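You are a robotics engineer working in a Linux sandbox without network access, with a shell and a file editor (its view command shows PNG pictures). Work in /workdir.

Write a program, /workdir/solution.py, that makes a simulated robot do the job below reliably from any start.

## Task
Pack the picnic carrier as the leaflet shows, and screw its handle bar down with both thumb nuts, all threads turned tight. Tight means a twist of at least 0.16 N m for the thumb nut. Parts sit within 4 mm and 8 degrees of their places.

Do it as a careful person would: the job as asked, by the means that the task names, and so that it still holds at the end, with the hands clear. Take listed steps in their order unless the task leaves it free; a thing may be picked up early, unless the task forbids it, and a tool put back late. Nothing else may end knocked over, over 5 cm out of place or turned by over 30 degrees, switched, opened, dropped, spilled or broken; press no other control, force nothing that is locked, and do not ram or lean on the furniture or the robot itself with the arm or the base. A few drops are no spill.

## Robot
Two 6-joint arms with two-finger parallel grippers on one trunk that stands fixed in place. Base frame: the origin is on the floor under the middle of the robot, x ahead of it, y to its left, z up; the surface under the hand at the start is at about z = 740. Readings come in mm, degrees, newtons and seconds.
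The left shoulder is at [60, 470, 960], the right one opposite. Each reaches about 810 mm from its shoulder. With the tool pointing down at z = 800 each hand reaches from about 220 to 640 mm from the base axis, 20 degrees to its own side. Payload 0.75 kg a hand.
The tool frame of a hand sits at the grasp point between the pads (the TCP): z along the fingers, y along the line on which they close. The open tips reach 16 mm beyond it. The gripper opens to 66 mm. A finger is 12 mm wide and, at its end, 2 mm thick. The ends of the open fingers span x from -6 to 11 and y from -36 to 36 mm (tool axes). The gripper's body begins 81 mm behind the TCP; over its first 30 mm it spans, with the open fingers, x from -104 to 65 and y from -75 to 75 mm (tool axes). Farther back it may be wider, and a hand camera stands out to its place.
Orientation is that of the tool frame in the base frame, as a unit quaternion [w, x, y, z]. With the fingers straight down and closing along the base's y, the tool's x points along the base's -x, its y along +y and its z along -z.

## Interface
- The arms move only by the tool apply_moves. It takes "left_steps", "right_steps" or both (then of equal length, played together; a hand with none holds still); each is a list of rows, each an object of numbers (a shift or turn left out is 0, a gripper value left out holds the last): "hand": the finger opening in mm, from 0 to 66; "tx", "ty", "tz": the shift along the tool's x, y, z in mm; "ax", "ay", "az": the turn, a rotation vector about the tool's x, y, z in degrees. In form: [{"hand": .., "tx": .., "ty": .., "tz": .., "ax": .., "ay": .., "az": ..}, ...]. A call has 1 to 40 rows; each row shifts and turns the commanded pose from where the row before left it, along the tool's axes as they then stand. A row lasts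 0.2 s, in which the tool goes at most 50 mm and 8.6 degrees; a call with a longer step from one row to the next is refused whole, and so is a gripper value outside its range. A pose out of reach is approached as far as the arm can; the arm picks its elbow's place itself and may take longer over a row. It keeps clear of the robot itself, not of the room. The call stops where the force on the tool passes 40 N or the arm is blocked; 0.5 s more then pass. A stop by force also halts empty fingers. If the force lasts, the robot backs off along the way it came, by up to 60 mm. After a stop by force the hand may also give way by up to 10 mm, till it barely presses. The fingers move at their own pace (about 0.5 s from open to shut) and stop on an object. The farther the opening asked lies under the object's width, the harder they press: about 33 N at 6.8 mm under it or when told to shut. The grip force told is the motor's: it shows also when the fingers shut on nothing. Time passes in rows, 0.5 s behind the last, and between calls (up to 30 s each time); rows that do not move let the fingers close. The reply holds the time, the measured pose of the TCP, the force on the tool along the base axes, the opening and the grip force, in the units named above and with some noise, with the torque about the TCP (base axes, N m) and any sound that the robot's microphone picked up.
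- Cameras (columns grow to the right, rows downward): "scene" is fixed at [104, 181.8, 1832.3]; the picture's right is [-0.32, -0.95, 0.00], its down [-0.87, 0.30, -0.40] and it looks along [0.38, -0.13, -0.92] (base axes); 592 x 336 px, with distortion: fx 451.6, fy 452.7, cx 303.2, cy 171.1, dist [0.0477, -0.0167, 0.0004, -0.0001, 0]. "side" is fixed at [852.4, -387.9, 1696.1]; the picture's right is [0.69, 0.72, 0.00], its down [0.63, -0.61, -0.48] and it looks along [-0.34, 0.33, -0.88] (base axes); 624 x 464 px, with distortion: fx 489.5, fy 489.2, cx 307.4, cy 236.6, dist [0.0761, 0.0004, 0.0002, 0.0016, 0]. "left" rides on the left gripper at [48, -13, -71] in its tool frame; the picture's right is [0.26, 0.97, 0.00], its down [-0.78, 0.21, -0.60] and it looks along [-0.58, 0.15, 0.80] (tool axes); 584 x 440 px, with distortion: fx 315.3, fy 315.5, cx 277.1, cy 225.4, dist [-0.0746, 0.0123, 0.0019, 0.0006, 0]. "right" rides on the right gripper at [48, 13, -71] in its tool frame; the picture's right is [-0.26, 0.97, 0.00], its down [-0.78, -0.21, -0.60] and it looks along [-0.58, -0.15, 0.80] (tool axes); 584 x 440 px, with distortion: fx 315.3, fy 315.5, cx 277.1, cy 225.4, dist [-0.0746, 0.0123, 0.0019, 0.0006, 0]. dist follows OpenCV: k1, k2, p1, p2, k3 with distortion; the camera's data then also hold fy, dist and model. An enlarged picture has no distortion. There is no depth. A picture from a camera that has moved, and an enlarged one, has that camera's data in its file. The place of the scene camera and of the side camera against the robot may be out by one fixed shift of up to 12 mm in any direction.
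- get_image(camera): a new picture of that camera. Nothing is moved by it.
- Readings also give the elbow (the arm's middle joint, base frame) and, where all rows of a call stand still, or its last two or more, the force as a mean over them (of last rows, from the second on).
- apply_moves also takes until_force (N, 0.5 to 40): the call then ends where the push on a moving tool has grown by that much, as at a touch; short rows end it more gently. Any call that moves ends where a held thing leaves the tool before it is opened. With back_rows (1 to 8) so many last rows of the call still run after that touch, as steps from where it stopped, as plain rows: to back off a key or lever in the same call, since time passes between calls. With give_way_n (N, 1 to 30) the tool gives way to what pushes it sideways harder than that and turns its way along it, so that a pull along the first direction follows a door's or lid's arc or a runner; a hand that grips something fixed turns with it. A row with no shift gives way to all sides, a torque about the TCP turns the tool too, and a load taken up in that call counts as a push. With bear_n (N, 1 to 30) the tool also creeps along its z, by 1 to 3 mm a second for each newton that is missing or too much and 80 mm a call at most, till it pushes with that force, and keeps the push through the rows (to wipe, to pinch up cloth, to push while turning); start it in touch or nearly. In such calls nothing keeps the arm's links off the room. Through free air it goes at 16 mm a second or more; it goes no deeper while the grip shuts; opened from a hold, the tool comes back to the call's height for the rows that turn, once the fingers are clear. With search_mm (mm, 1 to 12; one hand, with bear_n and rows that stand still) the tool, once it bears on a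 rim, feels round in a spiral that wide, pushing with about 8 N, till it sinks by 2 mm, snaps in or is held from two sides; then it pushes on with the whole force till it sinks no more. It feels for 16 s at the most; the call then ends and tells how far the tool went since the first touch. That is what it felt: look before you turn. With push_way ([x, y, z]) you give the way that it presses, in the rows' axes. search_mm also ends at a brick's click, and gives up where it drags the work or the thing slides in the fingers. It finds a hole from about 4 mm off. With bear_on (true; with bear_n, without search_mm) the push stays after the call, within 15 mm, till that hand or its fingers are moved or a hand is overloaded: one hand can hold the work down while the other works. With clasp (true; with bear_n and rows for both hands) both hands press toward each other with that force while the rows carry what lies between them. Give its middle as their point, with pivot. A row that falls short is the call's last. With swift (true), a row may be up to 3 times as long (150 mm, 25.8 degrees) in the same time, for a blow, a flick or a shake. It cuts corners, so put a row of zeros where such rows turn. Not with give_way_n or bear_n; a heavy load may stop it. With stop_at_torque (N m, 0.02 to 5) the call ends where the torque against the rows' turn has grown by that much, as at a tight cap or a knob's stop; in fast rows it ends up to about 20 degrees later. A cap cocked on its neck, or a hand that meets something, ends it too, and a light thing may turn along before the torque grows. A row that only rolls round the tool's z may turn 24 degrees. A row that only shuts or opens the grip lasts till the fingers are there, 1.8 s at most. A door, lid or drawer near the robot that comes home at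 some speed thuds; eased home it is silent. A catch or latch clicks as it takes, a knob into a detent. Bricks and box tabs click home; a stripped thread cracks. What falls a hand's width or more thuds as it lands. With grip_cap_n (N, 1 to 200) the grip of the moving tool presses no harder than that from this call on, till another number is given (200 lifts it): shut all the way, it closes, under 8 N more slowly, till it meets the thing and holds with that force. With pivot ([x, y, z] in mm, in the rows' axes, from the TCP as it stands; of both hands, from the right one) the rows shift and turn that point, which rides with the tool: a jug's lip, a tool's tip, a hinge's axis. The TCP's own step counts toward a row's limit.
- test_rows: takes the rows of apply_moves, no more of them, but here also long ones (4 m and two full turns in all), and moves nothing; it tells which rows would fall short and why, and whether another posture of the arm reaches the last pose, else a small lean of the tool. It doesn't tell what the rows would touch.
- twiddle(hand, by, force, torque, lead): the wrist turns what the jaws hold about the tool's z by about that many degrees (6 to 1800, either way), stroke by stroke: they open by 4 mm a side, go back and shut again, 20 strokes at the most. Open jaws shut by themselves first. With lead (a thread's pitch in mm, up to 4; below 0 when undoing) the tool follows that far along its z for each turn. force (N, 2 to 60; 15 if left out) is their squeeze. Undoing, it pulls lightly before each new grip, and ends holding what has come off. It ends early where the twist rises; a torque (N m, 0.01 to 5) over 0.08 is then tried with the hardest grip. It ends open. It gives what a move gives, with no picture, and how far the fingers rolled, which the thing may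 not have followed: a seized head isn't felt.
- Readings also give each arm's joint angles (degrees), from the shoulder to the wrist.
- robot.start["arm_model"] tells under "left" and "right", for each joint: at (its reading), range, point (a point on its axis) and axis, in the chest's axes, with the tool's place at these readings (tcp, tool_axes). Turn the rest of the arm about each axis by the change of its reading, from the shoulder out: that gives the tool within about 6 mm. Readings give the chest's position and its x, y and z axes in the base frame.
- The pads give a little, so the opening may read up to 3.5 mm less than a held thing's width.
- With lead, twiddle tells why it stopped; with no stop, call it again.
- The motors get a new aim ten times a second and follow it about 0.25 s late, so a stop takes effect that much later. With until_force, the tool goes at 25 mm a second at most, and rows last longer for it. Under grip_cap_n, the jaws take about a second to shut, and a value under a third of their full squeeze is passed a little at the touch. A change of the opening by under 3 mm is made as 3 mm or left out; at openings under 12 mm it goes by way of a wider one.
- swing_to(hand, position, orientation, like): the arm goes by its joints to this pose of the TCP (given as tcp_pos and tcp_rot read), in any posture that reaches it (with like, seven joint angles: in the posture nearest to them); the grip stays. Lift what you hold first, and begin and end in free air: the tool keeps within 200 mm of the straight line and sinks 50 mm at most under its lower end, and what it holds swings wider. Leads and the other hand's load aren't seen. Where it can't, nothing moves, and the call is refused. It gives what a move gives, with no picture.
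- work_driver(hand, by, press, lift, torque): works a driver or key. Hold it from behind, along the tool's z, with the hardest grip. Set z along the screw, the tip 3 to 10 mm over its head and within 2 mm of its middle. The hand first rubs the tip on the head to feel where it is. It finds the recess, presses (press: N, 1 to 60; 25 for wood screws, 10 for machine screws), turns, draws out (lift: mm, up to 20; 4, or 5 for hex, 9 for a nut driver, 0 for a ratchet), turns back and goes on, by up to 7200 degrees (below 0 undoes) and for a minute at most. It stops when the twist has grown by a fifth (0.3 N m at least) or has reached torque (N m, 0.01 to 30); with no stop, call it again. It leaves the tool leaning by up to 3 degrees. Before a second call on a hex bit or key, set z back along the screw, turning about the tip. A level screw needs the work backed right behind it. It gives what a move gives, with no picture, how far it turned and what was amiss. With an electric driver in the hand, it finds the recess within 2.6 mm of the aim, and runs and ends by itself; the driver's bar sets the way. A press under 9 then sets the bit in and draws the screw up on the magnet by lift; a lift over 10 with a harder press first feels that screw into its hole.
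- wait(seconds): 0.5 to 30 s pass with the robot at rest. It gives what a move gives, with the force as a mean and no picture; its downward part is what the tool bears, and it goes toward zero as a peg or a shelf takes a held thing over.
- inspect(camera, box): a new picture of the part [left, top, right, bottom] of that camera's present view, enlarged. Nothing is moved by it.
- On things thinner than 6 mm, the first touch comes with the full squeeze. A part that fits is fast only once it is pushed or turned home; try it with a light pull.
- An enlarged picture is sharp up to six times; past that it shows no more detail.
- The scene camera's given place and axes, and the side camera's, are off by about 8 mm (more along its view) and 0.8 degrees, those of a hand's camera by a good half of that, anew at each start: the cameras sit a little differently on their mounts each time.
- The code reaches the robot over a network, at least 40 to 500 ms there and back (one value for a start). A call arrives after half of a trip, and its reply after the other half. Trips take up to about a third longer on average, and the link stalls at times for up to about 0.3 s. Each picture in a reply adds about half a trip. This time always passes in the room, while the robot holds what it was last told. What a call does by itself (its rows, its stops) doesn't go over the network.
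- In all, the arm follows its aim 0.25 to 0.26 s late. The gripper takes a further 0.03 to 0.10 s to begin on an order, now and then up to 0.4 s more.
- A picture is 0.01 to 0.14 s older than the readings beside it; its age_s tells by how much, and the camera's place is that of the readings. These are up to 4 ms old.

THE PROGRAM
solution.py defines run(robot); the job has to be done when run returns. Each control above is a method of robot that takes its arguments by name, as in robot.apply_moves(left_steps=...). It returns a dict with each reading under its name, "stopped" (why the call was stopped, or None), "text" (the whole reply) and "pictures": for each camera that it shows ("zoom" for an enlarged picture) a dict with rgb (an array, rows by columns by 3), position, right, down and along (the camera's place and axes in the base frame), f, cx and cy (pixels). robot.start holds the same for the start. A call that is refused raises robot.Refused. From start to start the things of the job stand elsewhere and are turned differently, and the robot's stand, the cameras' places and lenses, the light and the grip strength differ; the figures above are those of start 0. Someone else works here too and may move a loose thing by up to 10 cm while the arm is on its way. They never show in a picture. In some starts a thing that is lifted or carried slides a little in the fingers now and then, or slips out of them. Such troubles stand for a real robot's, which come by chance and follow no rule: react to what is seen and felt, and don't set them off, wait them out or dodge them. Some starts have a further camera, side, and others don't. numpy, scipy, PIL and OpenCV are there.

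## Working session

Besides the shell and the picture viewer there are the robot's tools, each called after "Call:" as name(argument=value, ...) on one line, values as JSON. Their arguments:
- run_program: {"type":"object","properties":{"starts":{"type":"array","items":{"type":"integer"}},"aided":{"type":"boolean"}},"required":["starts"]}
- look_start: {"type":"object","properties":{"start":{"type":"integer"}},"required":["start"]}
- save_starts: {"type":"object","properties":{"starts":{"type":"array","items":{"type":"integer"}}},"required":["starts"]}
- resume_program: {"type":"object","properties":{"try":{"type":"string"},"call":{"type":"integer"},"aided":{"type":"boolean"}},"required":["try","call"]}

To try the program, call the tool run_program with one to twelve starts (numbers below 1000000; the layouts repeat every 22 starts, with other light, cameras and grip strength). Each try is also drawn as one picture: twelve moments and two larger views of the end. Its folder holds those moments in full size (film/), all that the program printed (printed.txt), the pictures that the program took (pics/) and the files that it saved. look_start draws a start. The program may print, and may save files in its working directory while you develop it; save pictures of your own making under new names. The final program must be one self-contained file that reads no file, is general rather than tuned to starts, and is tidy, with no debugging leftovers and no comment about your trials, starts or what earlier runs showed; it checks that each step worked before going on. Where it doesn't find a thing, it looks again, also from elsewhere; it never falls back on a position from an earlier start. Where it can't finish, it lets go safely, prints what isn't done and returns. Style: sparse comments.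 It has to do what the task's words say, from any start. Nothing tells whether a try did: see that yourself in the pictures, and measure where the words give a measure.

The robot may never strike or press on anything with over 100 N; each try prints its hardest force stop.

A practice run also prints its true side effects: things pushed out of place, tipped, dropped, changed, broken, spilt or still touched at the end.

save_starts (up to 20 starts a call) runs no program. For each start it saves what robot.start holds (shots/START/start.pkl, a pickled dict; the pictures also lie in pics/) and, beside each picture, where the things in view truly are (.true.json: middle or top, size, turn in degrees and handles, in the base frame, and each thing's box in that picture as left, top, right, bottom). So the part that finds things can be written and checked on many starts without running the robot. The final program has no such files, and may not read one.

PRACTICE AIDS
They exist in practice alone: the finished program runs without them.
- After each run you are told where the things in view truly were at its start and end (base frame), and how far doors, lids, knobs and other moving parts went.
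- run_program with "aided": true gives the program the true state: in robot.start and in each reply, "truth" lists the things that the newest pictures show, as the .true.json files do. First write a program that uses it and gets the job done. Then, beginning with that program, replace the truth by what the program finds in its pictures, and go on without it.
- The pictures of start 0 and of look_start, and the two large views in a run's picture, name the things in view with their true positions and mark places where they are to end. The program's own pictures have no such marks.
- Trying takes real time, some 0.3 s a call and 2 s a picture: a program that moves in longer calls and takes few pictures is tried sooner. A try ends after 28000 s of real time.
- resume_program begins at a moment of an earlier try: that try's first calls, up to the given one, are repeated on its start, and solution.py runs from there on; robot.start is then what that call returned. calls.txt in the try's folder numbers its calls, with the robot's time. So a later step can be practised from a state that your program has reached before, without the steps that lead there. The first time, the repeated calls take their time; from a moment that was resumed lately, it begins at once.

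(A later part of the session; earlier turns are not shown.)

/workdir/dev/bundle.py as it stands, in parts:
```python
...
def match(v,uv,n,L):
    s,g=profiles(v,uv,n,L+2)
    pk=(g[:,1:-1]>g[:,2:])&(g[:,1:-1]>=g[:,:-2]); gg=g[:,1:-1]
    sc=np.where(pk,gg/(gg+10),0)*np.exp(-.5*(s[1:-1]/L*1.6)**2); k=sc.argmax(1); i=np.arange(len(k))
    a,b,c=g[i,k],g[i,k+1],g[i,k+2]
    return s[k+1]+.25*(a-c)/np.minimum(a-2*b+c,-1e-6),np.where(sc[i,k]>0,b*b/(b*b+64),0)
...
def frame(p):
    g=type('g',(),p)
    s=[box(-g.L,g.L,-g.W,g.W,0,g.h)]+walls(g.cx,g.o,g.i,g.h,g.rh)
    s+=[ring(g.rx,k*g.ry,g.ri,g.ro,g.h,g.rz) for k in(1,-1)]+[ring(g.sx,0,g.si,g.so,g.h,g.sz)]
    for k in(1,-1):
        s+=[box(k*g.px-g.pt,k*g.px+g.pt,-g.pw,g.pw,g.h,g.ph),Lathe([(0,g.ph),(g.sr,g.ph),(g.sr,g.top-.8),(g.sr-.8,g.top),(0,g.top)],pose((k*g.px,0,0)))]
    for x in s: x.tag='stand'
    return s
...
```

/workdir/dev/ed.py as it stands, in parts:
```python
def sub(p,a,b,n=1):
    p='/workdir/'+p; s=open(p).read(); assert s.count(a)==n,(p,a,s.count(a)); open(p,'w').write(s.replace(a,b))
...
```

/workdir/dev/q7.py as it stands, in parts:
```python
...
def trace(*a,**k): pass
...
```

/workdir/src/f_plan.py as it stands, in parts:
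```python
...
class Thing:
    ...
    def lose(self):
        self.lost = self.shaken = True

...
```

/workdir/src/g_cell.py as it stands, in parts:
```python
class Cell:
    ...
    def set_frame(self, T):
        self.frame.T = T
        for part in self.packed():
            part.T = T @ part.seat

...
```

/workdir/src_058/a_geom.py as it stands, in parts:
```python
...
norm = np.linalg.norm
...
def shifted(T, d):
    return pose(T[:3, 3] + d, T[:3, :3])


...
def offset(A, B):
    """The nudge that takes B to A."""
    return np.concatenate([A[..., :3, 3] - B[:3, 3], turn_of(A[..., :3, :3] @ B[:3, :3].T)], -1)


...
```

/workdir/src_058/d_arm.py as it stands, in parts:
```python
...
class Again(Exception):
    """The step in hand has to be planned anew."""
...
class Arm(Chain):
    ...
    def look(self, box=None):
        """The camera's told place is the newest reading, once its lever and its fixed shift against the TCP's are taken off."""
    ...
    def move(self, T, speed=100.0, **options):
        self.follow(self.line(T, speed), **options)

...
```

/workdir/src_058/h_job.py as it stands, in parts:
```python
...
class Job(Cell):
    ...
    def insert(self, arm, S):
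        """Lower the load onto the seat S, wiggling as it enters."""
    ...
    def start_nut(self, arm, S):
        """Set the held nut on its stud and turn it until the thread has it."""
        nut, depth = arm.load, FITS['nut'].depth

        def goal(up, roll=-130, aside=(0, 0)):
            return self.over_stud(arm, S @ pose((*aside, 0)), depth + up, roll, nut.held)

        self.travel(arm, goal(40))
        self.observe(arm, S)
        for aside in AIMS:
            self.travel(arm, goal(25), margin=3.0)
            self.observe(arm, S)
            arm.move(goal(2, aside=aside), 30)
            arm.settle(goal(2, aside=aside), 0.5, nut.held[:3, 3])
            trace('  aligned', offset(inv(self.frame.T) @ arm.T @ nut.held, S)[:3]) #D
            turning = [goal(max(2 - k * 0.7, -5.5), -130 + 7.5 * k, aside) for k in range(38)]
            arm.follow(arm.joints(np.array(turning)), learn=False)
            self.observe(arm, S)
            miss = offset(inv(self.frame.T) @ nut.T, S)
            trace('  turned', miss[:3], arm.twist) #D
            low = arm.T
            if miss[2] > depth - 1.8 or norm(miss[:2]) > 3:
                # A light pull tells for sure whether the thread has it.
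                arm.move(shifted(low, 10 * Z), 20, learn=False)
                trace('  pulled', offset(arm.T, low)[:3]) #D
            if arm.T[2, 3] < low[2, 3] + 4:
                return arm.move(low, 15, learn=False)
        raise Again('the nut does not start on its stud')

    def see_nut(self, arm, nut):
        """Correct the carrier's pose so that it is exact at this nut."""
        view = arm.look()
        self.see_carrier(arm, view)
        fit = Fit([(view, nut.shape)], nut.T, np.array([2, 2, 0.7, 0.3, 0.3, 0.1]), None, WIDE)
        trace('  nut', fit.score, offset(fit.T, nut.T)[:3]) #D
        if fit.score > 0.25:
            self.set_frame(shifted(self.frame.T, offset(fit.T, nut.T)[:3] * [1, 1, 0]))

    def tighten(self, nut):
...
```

```bash
cd /workdir; grep -n "'nut'" src/b_parts.py src/f_plan.py | head; sed -n 262,280p src/g_cell.py; cat dev/ed.py; cat build.sh; cat dev/main.py | head -80
```

```text
src/b_parts.py:103:    'nut': Shape([Lathe([(0, 9), (3, 9), (3, 0), (9.5, 0), (9.5, 2.6), (13.5, 5.4), (13.5, 14.9), (12.5, 16), (0, 16)])]),
src/b_parts.py:110:FALLEN = {'flask': [(90, 0)], 'shaker': [(90, 0)], 'cup': [(97.2, 0), (180, 0)], 'nut': [(90, 0), (180, 0)],
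src/b_parts.py:167:    'nut': {'gold': circle(8, 13, 5)},
src/b_parts.py:176:         ('bar', [(0, 0, POST_TOP)]), ('nut', [(POST, 0, POST_TOP + 10.5), (-POST, 0, POST_TOP + 10.5)])]
src/b_parts.py:183:        'bar': Fitting(19.6, 0, 10, (0, 2.5), 1.3), 'nut': Fitting(9.1, 4, 0, (0, 0), 0)}
src/f_plan.py:168:    elif kind == 'nut':
src/f_plan.py:200:    return np.where(tilt > (0 if kind == 'nut' else 30), np.inf, (tilt / 14) ** 2) + 15 * blind
src/f_plan.py:320:        regrips = REGRIP * (1 + (1 - np.eye(2)) * (1.6 if kind == 'nut' else 0.6))

    def see_carrier(self, arm, view, again=True):
        """Correct the carrier's pose by a hand's view, if that shows enough of it."""
        sight = self.furnish(view, self.frame, *self.packed()), self.carrier()
        doubt = np.array([3, 3, 1.5, 0.3, 0.3, 1.2])
        fit = Fit([sight], self.frame.T, doubt, resting('frame', self.frame.T), WIDE[2:])
        if fit.count < 90:
            trace('  carrier hidden', fit.score, fit.count, offset(fit.T, self.frame.T)) #D
            return
        variances, ways = np.linalg.eigh(fit.doubt[:2, :2])
        if variances[1] > 0.6 ** 2:
            # Edges that all run one way don't tell how far along them the carrier stands.
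            firm = block_diag(ways @ np.diag([9, 0.01]) @ ways.T, np.diag(doubt[2:] ** 2))
            fit = Fit([sight], self.frame.T, firm, resting('frame', self.frame.T), WIDE[2:])
        if fit.score < 0.45:
            other = locate(*sight, resting('frame', self.frame.T), 20, doubt * [4, 4, 1, 1, 1, 3], (-4, -2, 0, 2, 4))
            if other.score * min(other.count / fit.count, 1) > max(fit.score + 0.08 + 20 / fit.count, 0.3):
                fit = other
        trace('  carrier', fit.score, fit.count, offset(fit.T, self.frame.T), show='carrier', view=sight[0], items=[(sight[1], fit.T)]) #D
def sub(p,a,b,n=1):
    p='/workdir/'+p; s=open(p).read(); assert s.count(a)==n,(p,a,s.count(a)); open(p,'w').write(s.replace(a,b))
def cut(p,a,z,b):
    """replace from the start of a up to (not including) z"""
    p='/workdir/'+p; s=open(p).read(); assert s.count(a)==1,(p,a,s.count(a)); i=s.index(a); j=s.index(z,i+1) if z else len(s); open(p,'w').write(s[:i]+b+s[j:])
#!/bin/sh
# usage: build.sh dev [checkpoint.pkl] [extra.py] | build.sh
cd /workdir
if [ -n "$1" ]; then
  cat src/[a-y]_*.py dev/main.py $3 > solution.py
  [ -n "$2" ] && [ "$2" != - ] && python3 -c "import sys,zlib,base64;print('STATE=%r'%base64.b64encode(zlib.compress(open('$2','rb').read())))" >> solution.py
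else cat src/[a-z]_*.py | grep -v '#D$' > solution.py; fi
python3 -c "import ast;ast.parse(open('solution.py').read())"


import pickle, time, traceback, base64, zlib
np.set_printoptions(precision=2, suppress=True, linewidth=200)
RESUMED = False
OUT = functools.lru_cache(None)(lambda: open('trace.txt', 'w'))
LOG, NSHOT, T0 = [], [0], time.time()
class Rec:
    def __init__(s, robot): s.r = robot; s.start = robot.start; s.Refused = robot.Refused; LOG.append(('start', {}, {k: v for k, v in robot.start.items() if k != 'pictures'}))
    def __getattr__(s, name):
        def f(**k):
            r = getattr(s.r, name)(**k)
            LOG.append((name, k, {**r, 'pictures': {c: {**p, 'rgb': p['rgb'].shape} for c, p in r.get('pictures', {}).items()}})); return r
        return f
def overlay(view, items, k=1):
    im = cv2.resize(view.rgb[..., ::-1].clip(0, 255).astype(np.uint8), None, fx=k, fy=k, interpolation=cv2.INTER_CUBIC)
    for n, (shape, T) in enumerate(items):
        for u in view.pixels(put(T, view.outline(shape, T)[0])):
            cv2.circle(im, tuple(((u + .5) * k * 16 - 8).astype(int)), 8, [(255, 255, 0), (255, 0, 255), (0, 255, 0)][n % 3], -1, cv2.LINE_AA, 4)
    return im
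def trace(*a, show=None, view=None, items=(), quiet=False):
    n = len(LOG) - 1 + BASE_CALL
    print(n, *[f'{x:.2f}' if isinstance(x, (float, np.floating)) else x for x in a], file=OUT(), flush=True)
    if show: keep(n, show, view, items); NSHOT[0] += 1; cv2.imwrite(f'o{n:04d}_{NSHOT[0] % 10}{show}.jpg', overlay(view, items), [1, 88])
SHOTS, JOB = [], []
def name_of(shape):
    if isinstance(shape, Group): return [(name_of(s), T) for s, T in shape.members]
    return next((k for k, v in SHAPES.items() if v is shape), None) or ('hand' if shape.solids is HAND else 'forearm' if shape.solids[0] is FOREARM else float(2 * (shape.solids[0].corners[:, 1].min() + 0.1)))
def keep(n, show, view, items):
    d = {k: v for k, v in view.__dict__.items() if k not in ('rgb', 'bodies')}
    d['jpg'] = cv2.imencode('.jpg', view.rgb.clip(0, 255).astype(np.uint8), [1, 96, cv2.IMWRITE_JPEG_SAMPLING_FACTOR, cv2.IMWRITE_JPEG_SAMPLING_FACTOR_444])[1]
    SHOTS.append(dict(n=n, show=show, view=d, bodies=[(name_of(s), T, m) for s, T, m in view.bodies], items=[(name_of(s), T) for s, T in items],
                      things=[(t.name, t.T, t.seat, t.held, t.lost) for t in JOB[0].things()]))
def state_of(job):
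    return dict(arms=[{k: v for k, v in a.__dict__.items() if k not in ('robot', 'both', 'load')} for a in job.arms],
        things=[{k: v for k, v in t.__dict__.items() if k in ('T', 'seat', 'lost', 'not_at', 'tight', 'shaken')} for t in [job.frame, job.leaflet] + job.parts],
        cams={k: v.T for k, v in job.cameras.items()}, desk=job.desk, x=job.calibration.x, places=job.calibration.places,
        mounts=[job.calibration.mounts[a] for a in job.arms], sights=[(job.arms.index(s[0]), *s[1:]) for s in job.calibration.sights],
        pics={k: {**p, 'rgb': p['rgb'].shape} for k, p in job.robot.start['pictures'].items()}, call=len(LOG) - 1 + BASE_CALL,
        start={k: job.robot.start[k] for k in ('arm_model', 'chest position')})
def checkpoint(job, tag):
    print('=====', len(LOG) - 1 + BASE_CALL, tag, f'real {time.time() - T0:.0f}', file=OUT(), flush=True)
    pickle.dump(state_of(job), open(f'cp{len(LOG) - 1 + BASE_CALL:04d}.pkl', 'wb'))
def restore(robot, st):
    last = dict(robot.start)
    robot.start = {**last, **st['start'], 'pictures': {k: {**p, 'rgb': np.zeros(p['rgb'], np.uint8)} for k, p in st['pics'].items()}}
    for a in st['arms']:
        s = a['side']
        for k, v in ((s + '_tcp_rot', [1, 0, 0, 0]), (s + '_tcp_pos', [0, 0, 0]), (s + '_finger_gap', 0), (s + '_wrist_torque', [0, 0, 0]), (s + '_joint angles', [])): robot.start.setdefault(k, v)
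    job = Job(robot)
    for a, d in zip(job.arms, st['arms']): a.__dict__.update(d)
    for t, d in zip([job.frame, job.leaflet] + job.parts, st['things']): t.__dict__.update(d)
    for k, T in st['cams'].items(): job.cameras[k].T = T
    job.desk = st.get('desk', DESK)
    c = job.calibration; c.x, c.places, c.mounts = st['x'], st['places'], dict(zip(job.arms, st['mounts']))
    c.sights = [(job.arms[s[0]], *s[1:]) for s in st['sights']]
    return job
BASE_CALL = 0
def resume(self):
    if len(self.calibration.places) < 2 and not self.packed():
        self.place_frame()
    self.finish()
def run(robot):
    global RESUMED, BASE_CALL
    robot = Rec(robot)
    try:
        if 'STATE' in globals():
            st = pickle.loads(zlib.decompress(base64.b64decode(STATE))); job = restore(robot, st); RESUMED = True; BASE_CALL = st['call']
        else: job = Job(robot)
        JOB.append(job); (resume if RESUMED else Job.work)(job); print('FINISHED', f'real {time.time() - T0:.0f}')
    except Exception as e: traceback.print_exc(file=OUT()); OUT().flush(); print(repr(e)); job.withdraw()
    finally:
        import resource; print('RSS', resource.getrusage(0).ru_maxrss // 1024, 'calls', len(LOG), 'time', next(r['time'] for _, _, r in LOG[::-1] if 'time' in r))
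        pickle.dump(LOG, open('log.pkl', 'wb')); pickle.dump(SHOTS, open('shots.pkl', 'wb'))
        print('END', job.undone())
```

```bash
cd /workdir; python3 - <<'E'
import glob,re,numpy as np
R=[];N=[];TT=[]
for r in sorted(glob.glob('runs/05[2-9]*')+glob.glob('runs/06*')):
    try: T=open(r+'/trace.txt').read().split('\n')
    except: continue
    for l in T:
        m=re.match(r'(\d+) RESULT nut (\S+) (\S+) \[(.*)\]',l)
        if m: v=np.array(m[4].split(),float); R.append((round(v[2],1),round(np.hypot(*v[:2]),1),float(m[2]),r[5:],m[1]))
        m=re.match(r'(\d+)   nut (\S+) \[(.*)\]',l)
        if m: N.append((float(m[2]),r[5:],m[1]))
        m=re.match(r'(\d+)   turned \[(.*)\] (.*)',l)
        if m: v=np.array(m[2].split(),float); TT.append((round(v[2]+np.hypot(*v[:2]),1),round(v[2],1),r[5:],m[1]))
print(len(R)); print(sorted(R)[-6:]); print(sorted(R,key=lambda r:r[1])[-6:]); print(sorted(R,key=lambda r:r[2])[:4])
print(len(N)); print(sorted(N)[:30]); print(sorted(TT)[-14:])
E
```

```text
102
[(np.float64(7.9), np.float64(1.2), 0.45, '060_start157', '587'), (np.float64(8.0), np.float64(0.8), 0.36, '060_start160', '655'), (np.float64(8.1), np.float64(0.7), 0.39, '060_start160', '830'), (np.float64(8.2), np.float64(0.8), 0.42, '059_start143', '645'), (np.float64(8.3), np.float64(1.3), 0.39, '053_start101', '776'), (np.float64(9.1), np.float64(4.0), 0.33, '060_start161', '719')]
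[(np.float64(7.5), np.float64(1.7), 0.47, '052_start88', '674'), (np.float64(5.4), np.float64(1.8), 0.39, '052_start88', '546'), (np.float64(6.3), np.float64(1.8), 0.36, '053_start110', '620'), (np.float64(7.1), np.float64(1.8), 0.44, '060_start163', '1001'), (np.float64(6.0), np.float64(1.9), 0.38, '060_start161', '604'), (np.float64(9.1), np.float64(4.0), 0.33, '060_start161', '719')]
[(np.float64(6.8), np.float64(0.4), 0.22, '053_start111', '675'), (np.float64(6.5), np.float64(0.0), 0.27, '053_start104', '804'), (np.float64(6.7), np.float64(1.0), 0.29, '053_start111', '801'), (np.float64(7.0), np.float64(0.9), 0.31, '060_start164', '748')]
834
[(0.04, '060_start161', '833'), (0.05, '060_start161', '732'), (0.05, '060_start161', '815'), (0.05, '060_start161', '824'), (0.06, '060_start161', '787'), (0.06, '060_start161', '795'), (0.06, '060_start161', '805'), (0.09, '060_start161', '761'), (0.11, '060_start161', '778'), (0.12, '060_start161', '742'), (0.12, '060_start161', '752'), (0.12, '060_start161', '770'), (0.3, '053_start101', '793'), (0.31, '060_start161', '723'), (0.32, '053_start101', '780'), (0.33, '053_start107', '731'), (0.33, '059_start151', '770'), (0.33, '060_start158', '701'), (0.33, '060_start158', '709'), (0.33, '060_start160', '686'), (0.33, '060_start160', '882'), (0.34, '052_start90', '844'), (0.34, '052_start94', '726'), (0.34, '059_start144', '679'), (0.34, '059_start148', '729'), (0.34, '059_start148', '780'), (0.34, '059_start150', '790'), (0.34, '059_start150', '799'), (0.34, '060_start157', '637'), (0.34, '060_start160', '678')]
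[(np.float64(7.1), np.float64(5.6), '060_start163', '996'), (np.float64(7.2), np.float64(6.0), '052_start88', '541'), (np.float64(7.3), np.float64(6.4), '059_start154', '610'), (np.float64(7.3), np.float64(6.6), '052_start99', '807'), (np.float64(7.4), np.float64(6.1), '052_start91', '513'), (np.float64(7.4), np.float64(6.8), '052_start96', '879'), (np.float64(7.4), np.float64(7.0), '059_start149', '604'), (np.float64(7.5), np.float64(6.5), '057_start147', '716'), (np.float64(7.8), np.float64(6.5), '052_start90', '672'), (np.float64(8.5), np.float64(7.2), '052_start94', '758'), (np.float64(9.8), np.float64(8.2), '060_start163', '987'), (np.float64(9.9), np.float64(7.1), '060_start161', '714'), (np.float64(10.6), np.float64(9.3), '052_start97', '764'), (np.float64(14.7), np.float64(10.4), '060_start160', '813')]
```

```bash
cd /workdir; python3 - <<'E'
import sys; sys.path.insert(0,'dev')
from ed import *
sub('src/h_job.py',"""            if miss[2] > depth - 1.8 or norm(miss[:2]) > 3:
""","""            if miss[2] + norm(miss[:2]) > depth - 0.3:
""")
sub('src/h_job.py',"""                trace('  pulled', offset(arm.T, low)[:3]) #D
""","""                trace('  pulled', offset(arm.T, low)[:3]) #D
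            else: arm.move(shifted(low, 10 * Z), 20, learn=False); trace('  xpulled', offset(arm.T, low)[:3]); arm.look(); arm.move(low, 15, learn=False); trace('  xback', offset(arm.T, low)[:3]); return #D
""")
sub('src/h_job.py',"""        if fit.score > 0.25:
            self.set_frame(shifted(self.frame.T, offset(fit.T, nut.T)[:3] * [1, 1, 0]))
""","""        if fit.score < 0.17:
            nut.seat = None
            nut.lose()
            raise Again('the nut is not on its stud')
        self.set_frame(shifted(self.frame.T, offset(fit.T, nut.T)[:3] * [1, 1, 0]))
""")
E
sed -n 1,60p src/f_plan.py; ./build.sh dev
```

```text
HAND = [box(-31, 25, -75, 75, -104, -65), box(25, 67, -25, 25, -92, -66), box(-105, -25, -27, 27, -140, -84),
        box(-30, 30, -30, 30, -230, -104)]
FOREARM = box(-35, 35, -35, 35, 0, 330)
TRUNK = np.mgrid[130:191:20, -640:641:8, 842:843].reshape(3, -1).T


def bodies_of(arm):
    F, T = (arm.base @ link for link in arm.links(arm.q + arm.zero))
    return [(finger_shape(arm.gap), T, 1.0), (Shape(HAND), T, 2.0), (Shape([FOREARM]), F, 5.0)]


def shadow(P):
    """Points round the outline that P has from above."""
    rim = P[ConvexHull(P[:, :2]).vertices] * [1, 1, 0]
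    return np.vstack([np.linspace(a, b, int(norm(b - a) / 20) + 1, False) for a, b in zip(rim, np.roll(rim, 1, 0))])


class Thing:
    """T is its pose in the room, held that in the hand, seat that in the carrier. Once shaken, it may have fallen over."""

    def __init__(self, name, T=None):
        self.name, self.kind, self.T = name, name.split()[-1], T
        self.shape = SHAPES[self.kind]
        self.held = self.grip = self.seat = self.crown_of = None
        self.hull, self.not_at = Block(self.shape.corners), []
        self.lost, self.shaken, self.tight = T is None, False, False
        self.radius, self.height = norm(self.shape.corners[:, :2], axis=1).max(), self.shape.corners[:, 2].max()
        self.footprint = shadow(self.shape.corners)

    def lose(self):
        self.lost = self.shaken = True

    def marks(self, T):
        marks = MARKS.get('upturned ' + self.name) if T[2, 2] < 0 else None
        return [(colour, np.array(P, float)) for colour, P in (marks or MARKS[self.name]).items()]

    @property
    def state(self):
        return 'fallen ' + self.kind if tilt_of(self.T) > 45 else self.kind

    def holds(self, p, margin=8.0):
        return (self.hull.planes @ np.r_[put(inv(self.T), p), 1]).max() < margin

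    @property
    def crown(self):
        """Points all over what shows from above."""
        if self.crown_of is None or np.abs(self.crown_of - self.T).max() > 0.01:
            corners, back = put(self.T, self.shape.corners), inv(self.T)
            low, high = corners.min(0), corners.max(0)
            step = 6 if (high - low).max() < 300 else 15
            sky = np.mgrid[low[0]:high[0]:step, low[1]:high[1]:step, high[2] + 1:high[2] + 2].reshape(3, -1).T
            drop = self.shape.hit(put(back, sky), np.tile(-back[:3, 2], (len(sky), 1)), 0)
            edges = put(self.T, self.shape.edges(put(back, self.T[:3, 3] + 1e4 * Z), step / 2)[0])
            points = np.vstack([edges, sky[drop < 1e4] - drop[drop < 1e4, None] * Z])
            points = points[np.argsort(-points[:, 2])]
            self.crown_points = points[np.unique(np.round(points[:, :2] / 3), axis=0, return_index=True)[1]]
            self.crown_of = self.T.copy()
        return self.crown_points
```

Call:
run_program(starts=[167,168,169,170,171,172], aided=true)

```text
start 167: the program ran to its end; ended at 1696 s after 947 calls; force stops 0; side effects: none; picture: runs/062_start167/film.png
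truly, at the start (base frame, mm): carrier frame middle [424.0, 7.0, 836.0], turned 175.0 degrees; green tier middle [629.0, 323.0, 763.0], turned 20.0 degrees; white tier middle [368.0, 376.0, 763.0], turned -53.0 degrees; pink tier middle [586.0, 170.0, 763.0], turned -90.0 degrees; cross divider middle [513.0, -167.0, 755.0], turned 57.0 degrees; tier lid middle [363.0, 205.0, 754.0], turned -126.0 degrees; sake flask middle [638.0, -140.0, 798.0], turned 40.0 degrees; sake cup middle [379.0, -167.0, 754.0], turned 140.0 degrees; sake flask middle [288.0, -214.0, 798.0], turned -35.0 degrees; sake cup middle [669.0, -364.0, 754.0], turned 42.0 degrees; spice shaker middle [349.0, -356.0, 780.0], turned -8.0 degrees; handle bar middle [481.0, -440.0, 765.0], turned 52.0 degrees; thumb nut middle [293.0, -108.0, 748.0], turned -50.0 degrees; thumb nut middle [395.0, -286.0, 748.0], turned -146.0 degrees
truly, at the end (base frame, mm): carrier frame middle [398.0, 31.0, 836.0], turned -133.0 degrees; green tier middle [430.0, 65.0, 778.0], turned 136.0 degrees; white tier middle [431.0, 64.0, 820.0], turned -44.0 degrees; pink tier middle [431.0, 63.0, 862.0], turned -134.0 degrees; cross divider middle [431.0, 66.0, 778.0], turned 46.0 degrees; tier lid middle [431.0, 62.0, 895.0], turned 46.0 degrees; sake flask middle [341.0, 19.0, 812.0], turned 162.0 degrees; sake cup middle [389.0, -26.0, 864.0], turned -174.0 degrees; sake flask middle [390.0, -25.0, 812.0], turned 27.0 degrees; sake cup middle [341.0, 19.0, 864.0], turned -103.0 degrees; spice shaker middle [335.0, -35.0, 794.0], turned 144.0 degrees; handle bar middle [398.0, 30.0, 938.0], turned 47.0 degrees; thumb nut middle [479.0, 118.0, 931.0], turned -65.0 degrees; thumb nut middle [316.0, -55.0, 931.0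], turned -8.0 degrees
Starting the step over: the cup is no longer under the hand.
Starting the step over: the cup stands elsewhere.
FINISHED real 966
RSS 345 calls 948 time 1695.7
END []

start 168: the program ran to its end; ended at 1751 s after 883 calls; force stops 0; side effects: none; picture: runs/062_start168/film.png
truly, at the start (base frame, mm): carrier frame middle [488.0, -7.0, 836.0], turned -96.0 degrees; green tier middle [600.0, 402.0, 763.0], turned -63.0 degrees; white tier middle [399.0, 403.0, 763.0], turned 53.0 degrees; pink tier middle [512.0, 232.0, 763.0], turned 142.0 degrees; cross divider middle [318.0, -301.0, 755.0], turned -162.0 degrees; tier lid middle [359.0, 230.0, 754.0], turned 88.0 degrees; sake flask middle [362.0, 29.0, 798.0], turned -21.0 degrees; sake cup middle [516.0, -242.0, 754.0], turned 169.0 degrees; sake flask middle [452.0, -347.0, 798.0], turned 115.0 degrees; sake cup middle [644.0, -122.0, 754.0], turned -157.0 degrees; spice shaker middle [575.0, -373.0, 780.0], turned 172.0 degrees; handle bar middle [474.0, -443.0, 765.0], turned -2.0 degrees; thumb nut middle [659.0, -254.0, 748.0], turned -10.0 degrees; thumb nut middle [292.0, -58.0, 748.0], turned 156.0 degrees
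truly, at the end (base frame, mm): carrier frame middle [390.0, -41.0, 836.0], turned -75.0 degrees; green tier middle [378.0, 5.0, 778.0], turned -75.0 degrees; white tier middle [378.0, 5.0, 820.0], turned -75.0 degrees; pink tier middle [379.0, 4.0, 862.0], turned 105.0 degrees; cross divider middle [378.0, 4.0, 778.0], turned 105.0 degrees; tier lid middle [379.0, 5.0, 895.0], turned 105.0 degrees; sake flask middle [435.0, -78.0, 812.0], turned -21.0 degrees; sake cup middle [370.0, -94.0, 864.0], turned -25.0 degrees; sake flask middle [371.0, -95.0, 812.0], turned -65.0 degrees; sake cup middle [435.0, -77.0, 864.0], turned 128.0 degrees; spice shaker middle [414.0, -128.0, 794.0], turned 98.0 degrees; handle bar middle [391.0, -39.0, 938.0], turned 105.0 degrees; thumb nut middle [360.0, 74.0, 931.0], turned 142.0 degrees; thumb nut middle [421.0, -156.0, 931.0], turned -104.0 degrees
Starting the step over: the shaker has slid too far in the fingers.
FINISHED real 974
RSS 343 calls 884 time 1751.1
END []

start 169: the program ran to its end; ended at 1692 s after 948 calls; force stops 0; side effects: none; picture: runs/062_start169/film.png
truly, at the start (base frame, mm): carrier frame middle [352.0, 39.0, 836.0], turned -90.0 degrees; green tier middle [623.0, 435.0, 763.0], turned 158.0 degrees; white tier middle [369.0, 450.0, 763.0], turned -79.0 degrees; pink tier middle [469.0, 261.0, 763.0], turned -106.0 degrees; cross divider middle [367.0, -155.0, 755.0], turned -90.0 degrees; tier lid middle [319.0, 268.0, 754.0], turned -90.0 degrees; sake flask middle [504.0, -82.0, 798.0], turned 88.0 degrees; sake cup middle [510.0, -199.0, 754.0], turned 10.0 degrees; sake flask middle [597.0, 140.0, 798.0], turned 125.0 degrees; sake cup middle [376.0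, -267.0, 754.0], turned -105.0 degrees; spice shaker middle [481.0, 118.0, 780.0], turned 58.0 degrees; handle bar middle [409.0, -443.0, 765.0], turned 47.0 degrees; thumb nut middle [742.0, -277.0, 748.0], turned 45.0 degrees; thumb nut middle [622.0, -385.0, 748.0], turned -4.0 degrees
truly, at the end (base frame, mm): carrier frame middle [338.0, 39.0, 836.0], turned -91.0 degrees; green tier middle [339.0, 86.0, 778.0], turned -91.0 degrees; white tier middle [340.0, 86.0, 820.0], turned 179.0 degrees; pink tier middle [340.0, 86.0, 862.0], turned 179.0 degrees; cross divider middle [338.0, 86.0, 778.0], turned -91.0 degrees; tier lid middle [340.0, 86.0, 895.0], turned -91.0 degrees; sake flask middle [305.0, -8.0, 812.0], turned 117.0 degrees; sake cup middle [304.0, -8.0, 864.0], turned 55.0 degrees; sake flask middle [370.0, -9.0, 812.0], turned 79.0 degrees; sake cup middle [371.0, -9.0, 864.0], turned -30.0 degrees; spice shaker middle [337.0, -52.0, 794.0], turned 89.0 degrees; handle bar middle [338.0, 39.0, 938.0], turned 89.0 degrees; thumb nut middle [335.0, -80.0, 931.0], turned 83.0 degrees; thumb nut middle [341.0, 158.0, 931.0], turned -47.0 degrees
Starting the step over: the nut is no longer under the hand.
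Starting the step over: the nut is not as it was.
Starting the step over: the lid slipped from the hand.
Starting the step over: the nut is not on its stud.
FINISHED real 1006
RSS 339 calls 949 time 1691.8
END []

start 170: the program ran to its end; ended at 1412 s after 822 calls; force stops 0; side effects: none; picture: runs/062_start170/film.png
truly, at the start (base frame, mm): carrier frame middle [452.0, -17.0, 836.0], turned -89.0 degrees; green tier middle [647.0, 424.0, 763.0], turned -166.0 degrees; white tier middle [452.0, 439.0, 763.0], turned -8.0 degrees; pink tier middle [571.0, 234.0, 763.0], turned -172.0 degrees; cross divider middle [370.0, -318.0, 755.0], turned -84.0 degrees; tier lid middle [278.0, 206.0, 754.0], turned -96.0 degrees; sake flask middle [568.0, 104.0, 798.0], turned 161.0 degrees; sake cup middle [303.0, -200.0, 754.0], turned 85.0 degrees; sake flask middle [341.0, -123.0, 798.0], turned -13.0 degrees; sake cup middle [549.0, -296.0, 754.0], turned -138.0 degrees; spice shaker middle [500.0, -227.0, 780.0], turned 8.0 degrees; handle bar middle [506.0, -487.0, 765.0], turned 110.0 degrees; thumb nut middle [571.0, -78.0, 748.0], turned -151.0 degrees; thumb nut middle [302.0, -58.0, 748.0], turned 135.0 degrees; leaflet middle [763.0, 50.0, 873.0], turned -91.0 degrees
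truly, at the end (base frame, mm): carrier frame middle [341.0, -3.0, 836.0], turned -77.0 degrees; green tier middle [330.0, 43.0, 778.0], turned -77.0 degrees; white tier middle [330.0, 42.0, 820.0], turned -77.0 degrees; pink tier middle [329.0, 43.0, 862.0], turned -167.0 degrees; cross divider middle [330.0, 42.0, 778.0], turned 103.0 degrees; tier lid middle [329.0, 42.0, 895.0], turned 103.0 degrees; sake flask middle [383.0, -40.0, 812.0], turned 129.0 degrees; sake cup middle [318.0, -56.0, 864.0], turned 72.0 degrees; sake flask middle [320.0, -56.0, 812.0], turned -74.0 degrees; sake cup middle [383.0, -41.0, 864.0], turned -64.0 degrees; spice shaker middle [361.0, -92.0, 794.0], turned -83.0 degrees; handle bar middle [341.0, -2.0, 938.0], turned -76.0 degrees; thumb nut middle [313.0, 113.0, 931.0], turned 102.0 degrees; thumb nut middle [368.0, -118.0, 931.0], turned 121.0 degrees
Starting the step over: the frame slipped from the hand.
FINISHED real 877
RSS 345 calls 823 time 1412.2
END []

start 171: the program ran to its end; ended at 1527 s after 900 calls; force stops 0; side effects: none; picture: runs/062_start171/film.png
truly, at the start (base frame, mm): carrier frame middle [469.0, 36.0, 836.0], turned -93.0 degrees; green tier middle [579.0, 516.0, 763.0], turned -155.0 degrees; white tier middle [397.0, 502.0, 763.0], turned -68.0 degrees; pink tier middle [563.0, 282.0, 763.0], turned 27.0 degrees; cross divider middle [316.0, 105.0, 755.0], turned 158.0 degrees; tier lid middle [378.0, 254.0, 754.0], turned 92.0 degrees; sake flask middle [680.0, -254.0, 798.0], turned 91.0 degrees; sake cup middle [296.0, -350.0, 754.0], turned 27.0 degrees; sake flask middle [522.0, -212.0, 798.0], turned -168.0 degrees; sake cup middle [329.0, -272.0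, 754.0], turned -37.0 degrees; spice shaker middle [595.0, -189.0, 780.0], turned -90.0 degrees; handle bar middle [607.0, -458.0, 765.0], turned -163.0 degrees; thumb nut middle [386.0, -163.0, 748.0], turned 121.0 degrees; thumb nut middle [330.0, -113.0, 748.0], turned -27.0 degrees
truly, at the end (base frame, mm): carrier frame middle [340.0, 2.0, 836.0], turned -91.0 degrees; green tier middle [340.0, 48.0, 778.0], turned 179.0 degrees; white tier middle [341.0, 47.0, 820.0], turned 179.0 degrees; pink tier middle [340.0, 48.0, 862.0], turned -1.0 degrees; cross divider middle [340.0, 47.0, 778.0], turned 180.0 degrees; tier lid middle [340.0, 48.0, 895.0], turned -1.0 degrees; sake flask middle [371.0, -47.0, 812.0], turned -74.0 degrees; sake cup middle [372.0, -47.0, 864.0], turned 101.0 degrees; sake flask middle [307.0, -44.0, 812.0], turned 175.0 degrees; sake cup middle [306.0, -44.0, 864.0], turned -54.0 degrees; spice shaker middle [338.0, -90.0, 794.0], turned 164.0 degrees; handle bar middle [339.0, 3.0, 938.0], turned -91.0 degrees; thumb nut middle [341.0, 121.0, 931.0], turned -70.0 degrees; thumb nut middle [338.0, -117.0, 931.0], turned -130.0 degrees
Starting the step over: the bar is no longer under the hand.
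Starting the step over: the bar is not as it was.
FINISHED real 961
RSS 343 calls 901 time 1527.3
END []

start 172: the program ran to its end; ended at 1828 s after 1060 calls; force stops 0; side effects: none; picture: runs/062_start172/film.png
truly, at the start (base frame, mm): carrier frame middle [440.0, 19.0, 836.0], turned 0.0 degrees; green tier middle [710.0, 406.0, 763.0], turned -113.0 degrees; white tier middle [493.0, 476.0, 763.0], turned 91.0 degrees; pink tier middle [579.0, 211.0, 763.0], turned 115.0 degrees; cross divider middle [320.0, -211.0, 755.0], turned 107.0 degrees; tier lid middle [351.0, 276.0, 754.0], turned -60.0 degrees; sake flask middle [643.0, 81.0, 798.0], turned -142.0 degrees; sake cup middle [495.0, -104.0, 754.0], turned -64.0 degrees; sake flask middle [487.0, -200.0, 798.0], turned -159.0 degrees; sake cup middle [628.0, -90.0, 754.0], turned -44.0 degrees; spice shaker middle [631.0, -278.0, 780.0], turned -107.0 degrees; handle bar middle [461.0, -372.0, 765.0], turned -14.0 degrees; thumb nut middle [280.0, -84.0, 748.0], turned 77.0 degrees; thumb nut middle [413.0, -100.0, 748.0], turned 81.0 degrees
truly, at the end (base frame, mm): carrier frame middle [360.0, -16.0, 836.0], turned 100.0 degrees; green tier middle [369.0, -63.0, 778.0], turned -170.0 degrees; white tier middle [369.0, -63.0, 820.0], turned 10.0 degrees; pink tier middle [369.0, -63.0, 862.0], turned 10.0 degrees; cross divider middle [370.0, -64.0, 778.0], turned -80.0 degrees; tier lid middle [370.0, -63.0, 895.0], turned 11.0 degrees; sake flask middle [385.0, 37.0, 812.0], turned -55.0 degrees; sake cup middle [321.0, 23.0, 864.0], turned 136.0 degrees; sake flask middle [321.0, 24.0, 812.0], turned -17.0 degrees; sake cup middle [385.0, 36.0, 864.0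], turned -128.0 degrees; spice shaker middle [345.0, 74.0, 794.0], turned -36.0 degrees; handle bar middle [360.0, -18.0, 938.0], turned 100.0 degrees; thumb nut middle [380.0, -134.0, 931.0], turned 8.0 degrees; thumb nut middle [340.0, 101.0, 931.0], turned -79.0 degrees
Starting the step over: the flask slipped from the hand.
Starting the step over: the flask slipped from the hand.
Starting the step over: the nut slipped from the hand.
Starting the step over: the carrier is not where it was.
FINISHED real 1121
RSS 343 calls 1061 time 1827.8
END []
```

```bash
cd /workdir; grep -E "turned|pulled|xback|AGAIN|RESULT nut" runs/062_start*/trace.txt | cut -c6-150
```

```text
062_start167/trace.txt:496 AGAIN the cup is no longer under the hand
062_start167/trace.txt:514 AGAIN the cup stands elsewhere
062_start167/trace.txt:642   turned [-0.07 -0.21  5.76] 0.14
062_start167/trace.txt:643   xpulled [-0.44 -3.42  3.24]
062_start167/trace.txt:645   xback [-1.94 -4.89  0.35]
062_start167/trace.txt:649 RESULT nut 0.33 0.41 [  3.31  -0.17   8.42  -0.63   0.39 -90.77]
062_start167/trace.txt:823   turned [3.28 4.84 9.55] 0.09
062_start167/trace.txt:824   pulled [ 1.08 -1.3  11.94]
062_start167/trace.txt:832   turned [ 0.57 -0.32  5.97] 0.13
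062_start167/trace.txt:833   xpulled [-0.74  0.93  0.54]
062_start167/trace.txt:835   xback [-0.27  1.08  0.27]
062_start167/trace.txt:839 RESULT nut 0.46 0.51 [ -0.27  -1.15   6.51   0.36   0.06 -36.85]
062_start168/trace.txt:417 AGAIN the shaker has slid too far in the fingers
062_start168/trace.txt:667   turned [0.09 0.1  5.9 ] 0.17
062_start168/trace.txt:668   xpulled [-4.04  0.27  2.58]
062_start168/trace.txt:670   xback [-3.15 -1.54  0.47]
062_start168/trace.txt:674 RESULT nut 0.36 0.44 [ -0.61   0.57   8.03   0.04   0.4  -74.24]
062_start168/trace.txt:788   turned [ 0.23 -0.22  5.79] 0.16
062_start168/trace.txt:789   xpulled [-4.17 -1.25  3.81]
062_start168/trace.txt:791   xback [-2.29  1.83  1.23]
062_start168/trace.txt:795 RESULT nut 0.38 0.47 [ -1.08   0.41   8.34   0.25  -0.08 -49.64]
062_start169/trace.txt:84 AGAIN the nut is no longer under the hand
062_start169/trace.txt:88 AGAIN the nut is not as it was
062_start169/trace.txt:375 AGAIN the lid slipped from the hand
062_start169/trace.txt:694   turned [-0.07  0.15  4.78] 0.19
062_start169/trace.txt:695   xpulled [-3.06  0.71  1.96]
062_start169/trace.txt:697   xback [-2.27  2.09  0.35]
062_start169/trace.txt:701 RESULT nut 0.36 0.38 [  0.34   1.91   8.77  -0.21  -0.16 129.12]
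062_start169/trace.txt:807   turned [ 0.66 -0.29  4.78] 0.09
062_start169/trace.txt:808   xpulled [-4.21 -1.17  1.84]
062_start169/trace.txt:810   xback [-4.12 -1.47  1.33]
062_start169/trace.txt:814 RESULT nut 0.34 0.44 [  0.68  -4.05   7.69   0.47  -0.33 132.57]
062_start169/trace.txt:818 AGAIN the nut is not on its stud
062_start170/trace.txt:133 AGAIN the frame slipped from the hand
062_start170/trace.txt:596   turned [-0.12  0.65  6.5 ] 0.13
062_start170/trace.txt:597   xpulled [-2.14 -1.21  2.57]
062_start170/trace.txt:599   xback [-1.85 -0.81  2.09]
062_start170/trace.txt:603 RESULT nut 0.35 0.43 [ -0.43   0.43   6.8    0.28   0.06 126.75]
062_start170/trace.txt:716   turned [0.3  0.36 5.64] 0.16
062_start170/trace.txt:717   xpulled [-4.42  0.14  0.46]
062_start170/trace.txt:719   xback [-4.41  0.24  0.01]
062_start170/trace.txt:723 RESULT nut 0.31 0.43 [  0.81   1.51   8.2    0.36  -0.08 -68.01]
062_start171/trace.txt:552 AGAIN the bar is no longer under the hand
062_start171/trace.txt:583 AGAIN the bar is not as it was
062_start171/trace.txt:685   turned [0.14 0.23 6.28] 0.14
062_start171/trace.txt:686   xpulled [-2.93 -0.09  3.98]
062_start171/trace.txt:688   xback [-2.63 -0.88  2.68]
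062_start171/trace.txt:692 RESULT nut 0.41 0.52 [ -1.03   1.11   7.55   0.23  -0.15 129.78]
062_start171/trace.txt:808   turned [-0.14  0.37  5.09] 0.10
062_start171/trace.txt:809   xpulled [-2.77  0.49  3.53]
062_start171/trace.txt:811   xback [-2.38  2.37  1.12]
062_start171/trace.txt:815 RESULT nut 0.41 0.42 [ -0.68   0.89   7.41   0.32  -0.02 -65.53]
062_start172/trace.txt:412 AGAIN the flask slipped from the hand
062_start172/trace.txt:462 AGAIN the flask slipped from the hand
062_start172/trace.txt:709 AGAIN the nut slipped from the hand
062_start172/trace.txt:795   turned [-0.37 -1.04  4.95] 0.15
062_start172/trace.txt:796   xpulled [-1.37 -0.97  3.04]
062_start172/trace.txt:798   xback [-1.48 -0.96  3.08]
062_start172/trace.txt:802 RESULT nut 0.41 0.49 [ -0.57   0.24   6.08   0.06  -0.23 -67.22]
062_start172/trace.txt:872 AGAIN the carrier is not where it was
062_start172/trace.txt:959   turned [0.21 0.56 5.35] 0.12
062_start172/trace.txt:960   xpulled [-3.07  0.13  2.8 ]
062_start172/trace.txt:962   xback [-2.7   2.03  0.2 ]
062_start172/trace.txt:966 RESULT nut 0.30 0.32 [ -0.04  -0.05   8.67   0.18   0.41 125.16]
```

```bash
cd /workdir; awk '/===== .* nut/{f=1} f' runs/062_start169/trace.txt | cut -c1-170 | grep -n -B22 -A40 "not on its stud"
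```

```text
66-777   grip [-0.8   0.62 -3.34] 25.60 up 3.27
67-783   twists 0.12 [0.   0.08 0.24 0.23 0.27 0.28] 25.60 25.30
68-===== 788 nut real 807
69-788 fetch nut 1.20 0 [337.97 -78.58]
70-792 spot nut 0.39 0.41 [ 0.72 -0.07 -0.01  0.   -0.    0.  ] 0.99
71-795   near nut 0.41 0.37 113 [-0.05  0.01 -0.06  0.01  0.   -0.  ]
72-798 took nut right tilt 0.00 gap 26.20 [ 0.24  0.32  0.08 -0.23 -0.19 -0.03] q [-8. 61. 59.  1. 60. 39.]
73-801   held 0.39 128 [ 0.32 -0.06  0.11 -0.02 -0.21 -0.  ] gap 26.20
74-801   carrier 0.46 661 [-0.29  0.23 -0.03 -0.04  0.16 -0.01]
75-804   held 0.39 128 [ 0.33 -0.06  0.1  -0.05 -0.23 -0.  ] gap 26.20
76-804   carrier 0.42 630 [-0.25 -0.32  0.01 -0.01  0.02  0.03]
77-805   aligned [-0.45 -0.12 11.21]
78-807   held 0.43 129 [ 0.16 -0.08 -0.   -0.05 -0.23 -0.  ] gap 26.20
79-807   carrier hidden 0.56 72 [-0.16  0.16 -0.24 -0.01  0.04  0.06]
80-807   turned [ 0.66 -0.29  4.78] 0.09
81-808   xpulled [-4.21 -1.17  1.84]
82-810   xback [-4.12 -1.47  1.33]
83-814   carrier hidden 0.52 89 [-2.47 -0.83  0.23 -0.05 -0.01 -0.87]
84-814 RESULT nut 0.34 0.44 [  0.68  -4.05   7.69   0.47  -0.33 132.57]
85-===== 814 tighten real 848
86-818   carrier 0.42 562 [-2.05 -1.38  0.19  0.02 -0.02 -1.14]
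87-818   nut 0.12 [ 1.58  0.37 -0.07]
88:818 AGAIN the nut is not on its stud
89-830 register 0.62 1045 [ 1.59  0.94 -0.54  0.21  0.01 -0.26]
90-830 search nut None None None
91-830   leads [(0.54, [333.0, -80.0, 932.0], 1)]
92-843   study nut 0.35 [333.6  -79.5  929.01] 0.34
93-843   study nut 0.35 [333.6  -79.5  929.01] 0.34
94-843   study nut 0.35 [333.6  -79.5  929.01] 0.34
95-843 searched
96-===== 843 tighten real 885
97-846   carrier 0.44 533 [ 0.1   0.22 -0.25 -0.   -0.   -0.04]
98-846   nut 0.42 [-0.22  0.18  0.  ]
99-851   before [ 0.01 -0.25  0.3 ]
100-852   soft 26.20
101-853   grip [ 0.17 -0.15  0.39] 25.60 up 6.00
102-855   stroke 0.18 25.60 143.98
103-858   carrier 0.41 535 [ 0.24 -0.13 -0.1  -0.   -0.02 -0.19]
104-858   nut 0.44 [-0.04  0.07  0.02]
105-861   before [-0.16  0.11 -0.41]
106-862   soft 26.20
107-863   grip [-1.15 -0.4  -0.39] 25.60 up 5.19
108-865   stroke 0.14 25.60 145.75
109-868   carrier 0.42 521 [ 0.68 -0.39 -0.04  0.   -0.   -0.37]
110-868   nut 0.46 [-0.14  0.12  0.  ]
111-873   before [-0.11 -0.85 -1.04]
112-874   soft 26.60
113-875   grip [-1.12 -1.04 -1.05] 25.90 up 4.39
114-877   stroke 0.17 25.90 143.87
115-880   carrier 0.40 529 [ 0.92 -0.65 -0.14  0.01  0.02 -0.4 ]
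116-880   nut 0.46 [-0.05  0.12  0.04]
117-883   before [ 0.18  0.39 -0.89]
118-884   soft 26.20
119-885   grip [1.57 0.42 1.32] 25.60 up 3.58
120-887   stroke 0.13 25.30 145.22
121-890   carrier 0.40 502 [ 0.19 -0.23  0.29 -0.01 -0.01 -0.05]
122-890   nut 0.44 [-0.04  0.12  0.02]
123-892   before [-0.2   0.28 -0.48]
124-893   soft 26.20
125-894   grip [ 0.08 -0.22 -0.87] 25.90 up 2.78
126-896   stroke 0.14 25.60 144.30
127-899   carrier 0.41 529 [-0.1   0.04 -0.12  0.02  0.    0.01]
128-899   nut 0.46 [-0.09  0.13  0.07]
```

```bash
cd /workdir; grep -n -B16 -A12 "carrier is not where" runs/062_start172/trace.txt | cut -c1-160; echo; grep -n -B14 -A8 "carrier is not where" runs/060_start160/trace.txt | cut -c1-160; grep -n "def locate" -A22 src/c_vision.py src/c_wfinder.py; python3 dev/tw2.py 062
```

```text
452-849   grip [0.61 0.08 1.74] 26.20 up 2.85
453-851   stroke 0.12 25.80 145.15
454-854   carrier 0.30 292 [-0.03  0.29  0.39  0.07 -0.    0.13]
455-854   nut 0.47 [-0.18 -0.18 -0.19]
456-856   before [-0.15 -0.16 -0.72]
457-857   soft 26.20
458-858   grip [ 0.15  0.3  -1.02] 25.50 up 2.05
459-860   stroke 0.12 25.50 143.83
460-863   carrier 0.30 280 [-0.03  0.42 -0.02 -0.01 -0.03  0.02]
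461-863   nut 0.46 [ 0.09 -0.46 -0.19]
462-864   before [-0.07 -0.14  0.75]
463-865   soft 26.50
464-866   grip [-1.17 -0.15 -1.04] 25.80 up 1.24
465-868   stroke 0.25 22.10 145.57
466-871   carrier 0.06 276 [ 0.03  0.41 -0.46 -0.02  0.06 -0.19]
467-872   carrier 0.06 282 [ 0.01  0.44 -0.36 -0.01  0.04 -0.08]
468:872 AGAIN the carrier is not where it was
469-884 searched
470-===== 884 tighten real 967
471-887   carrier 0.33 309 [-0.01  0.13  0.04  0.01 -0.01 -0.02]
472-887   nut 0.45 [-0.7  -0.09 -0.02]
473-890   before [-0.25 -0.29 -0.07]
474-891   soft 26.50
475-892   grip [ 0.47  0.26 -0.15] 25.80 up 0.44
476-894 STOP right stopped in row 7 (right hand): the held thing left the tool; the commanded pose is now the measured one
477-894   met 0.04 0.00 91.30
478-899   carrier 0.49 614 [ 3.6   3.09  0.13 -0.04  0.03  1.72]
479-899   nut 0.46 [ 0.2   0.35 -0.01]
480-903   before [ 0.29 -0.49 -0.39]

377-706   nut 0.36 [-0.22  0.74 -0.05]
378-707   before [ 0.2  -0.35 -0.04]
379-708   soft 26.10
380-709   grip [-0.17  0.74 -2.19] 25.60 up 3.98
381-711   stroke 0.16 25.30 145.12
382-714   carrier 0.54 121 [ 0.17  0.2  -0.01 -0.06 -0.03  0.47]
383-714   nut 0.38 [ 0.75 -0.11 -0.05]
384-718   before [ 0.5  -0.2   0.63]
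385-719   soft 26.80
386-720   grip [-0.52  0.07  1.12] 26.10 up 3.17
387-722 STOP left stopped in row 20 (left hand): the held thing left the tool; the commanded pose is now the measured one
388-722   met -0.02 0.00 289.76
389-728   carrier 0.15 441 [ 0.05 -0.03 -0.16 -0.01  0.08 -0.62]
390-729   carrier 0.16 439 [ 0.    0.   -0.21  0.01  0.08 -0.66]
391:729 AGAIN the carrier is not where it was
392-741 searched
393-===== 741 tighten real 1071
394-744   carrier 0.39 171 [ 0.71 -0.56 -0.49  0.07 -0.05  0.47]
395-744   nut 0.37 [ 0.57 -0.12 -0.04]
396-745   before [ 0.36 -0.42 -0.  ]
397-746   soft 26.60
398-747   grip [-0.18  0.5  -2.66] 25.90 up 2.36
399-749 STOP left stopped in row 3 (left hand): the torque grew by the amount asked; the commanded pose is now the measured one
src/c_vision.py:141:def locate(view, shape, T, radius, doubt, yaws=(0,), axes=(X, Y), tries=2):
src/c_vision.py-142-    """The best fit near T."""
src/c_vision.py-143-    starts = [s for yaw in yaws for s in slide(view, shape, nudged(T, np.r_[0, 0, 0, Z * yaw]), radius, np.array(axes), tries)]
src/c_vision.py-144-    starts = [s[1] for s in sorted(starts, key=lambda s: -s[0])[:tries]] or [T]
src/c_vision.py-145-    return max((Fit([(view, shape)], start, doubt) for start in starts), key=lambda fit: fit.score)
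67 wrist 90 nut 89 frame 0 max 0.04 +2@-0.03 +3@0.04 +3@-0.01 +3@-0.01 +3@0.03 +3@-0.04 +3@-0.02 +3@-0.04 +3@-0.00 +3@-0.01 +3@-0.01 +3@0.02 +3@-0.02 +3@-0.02 +3@-0.0
67 wrist 24 nut 7 frame 0 max 0.27 +2@0.13 +1@0.11 +1@0.18 +1@0.21 +1@0.21 +1@0.26
67 wrist -12 nut 1 frame 0 max 0.27 +1@0.15
68 wrist 14 nut 1 frame 0 max 0.37 +1@0.33
68 wrist -3 nut 2 frame 0 max 0.31 +2@0.31
69 wrist -8 nut 3 frame 0 max 0.28 +1@0.23 +1@0.27 +1@0.28
69 wrist 20 nut 1 frame 0 max 0.31 +1@0.20
70 wrist 3 nut 2 frame 0 max 0.33 +1@0.30 +1@0.33
70 wrist -9 nut 0 frame 0 max 0.36 
71 wrist 17 nut 2 frame 0 max 0.28 +1@0.13 +1@0.28
71 wrist -3 nut 0 frame 0 max 0.31 
72 wrist 39 nut 4 frame 0 max 0.28 +1@0.19 +1@0.08 +1@0.28 +1@0.18
72 wrist -14 nut 1 frame 0 max 0.33 +1@0.33
```

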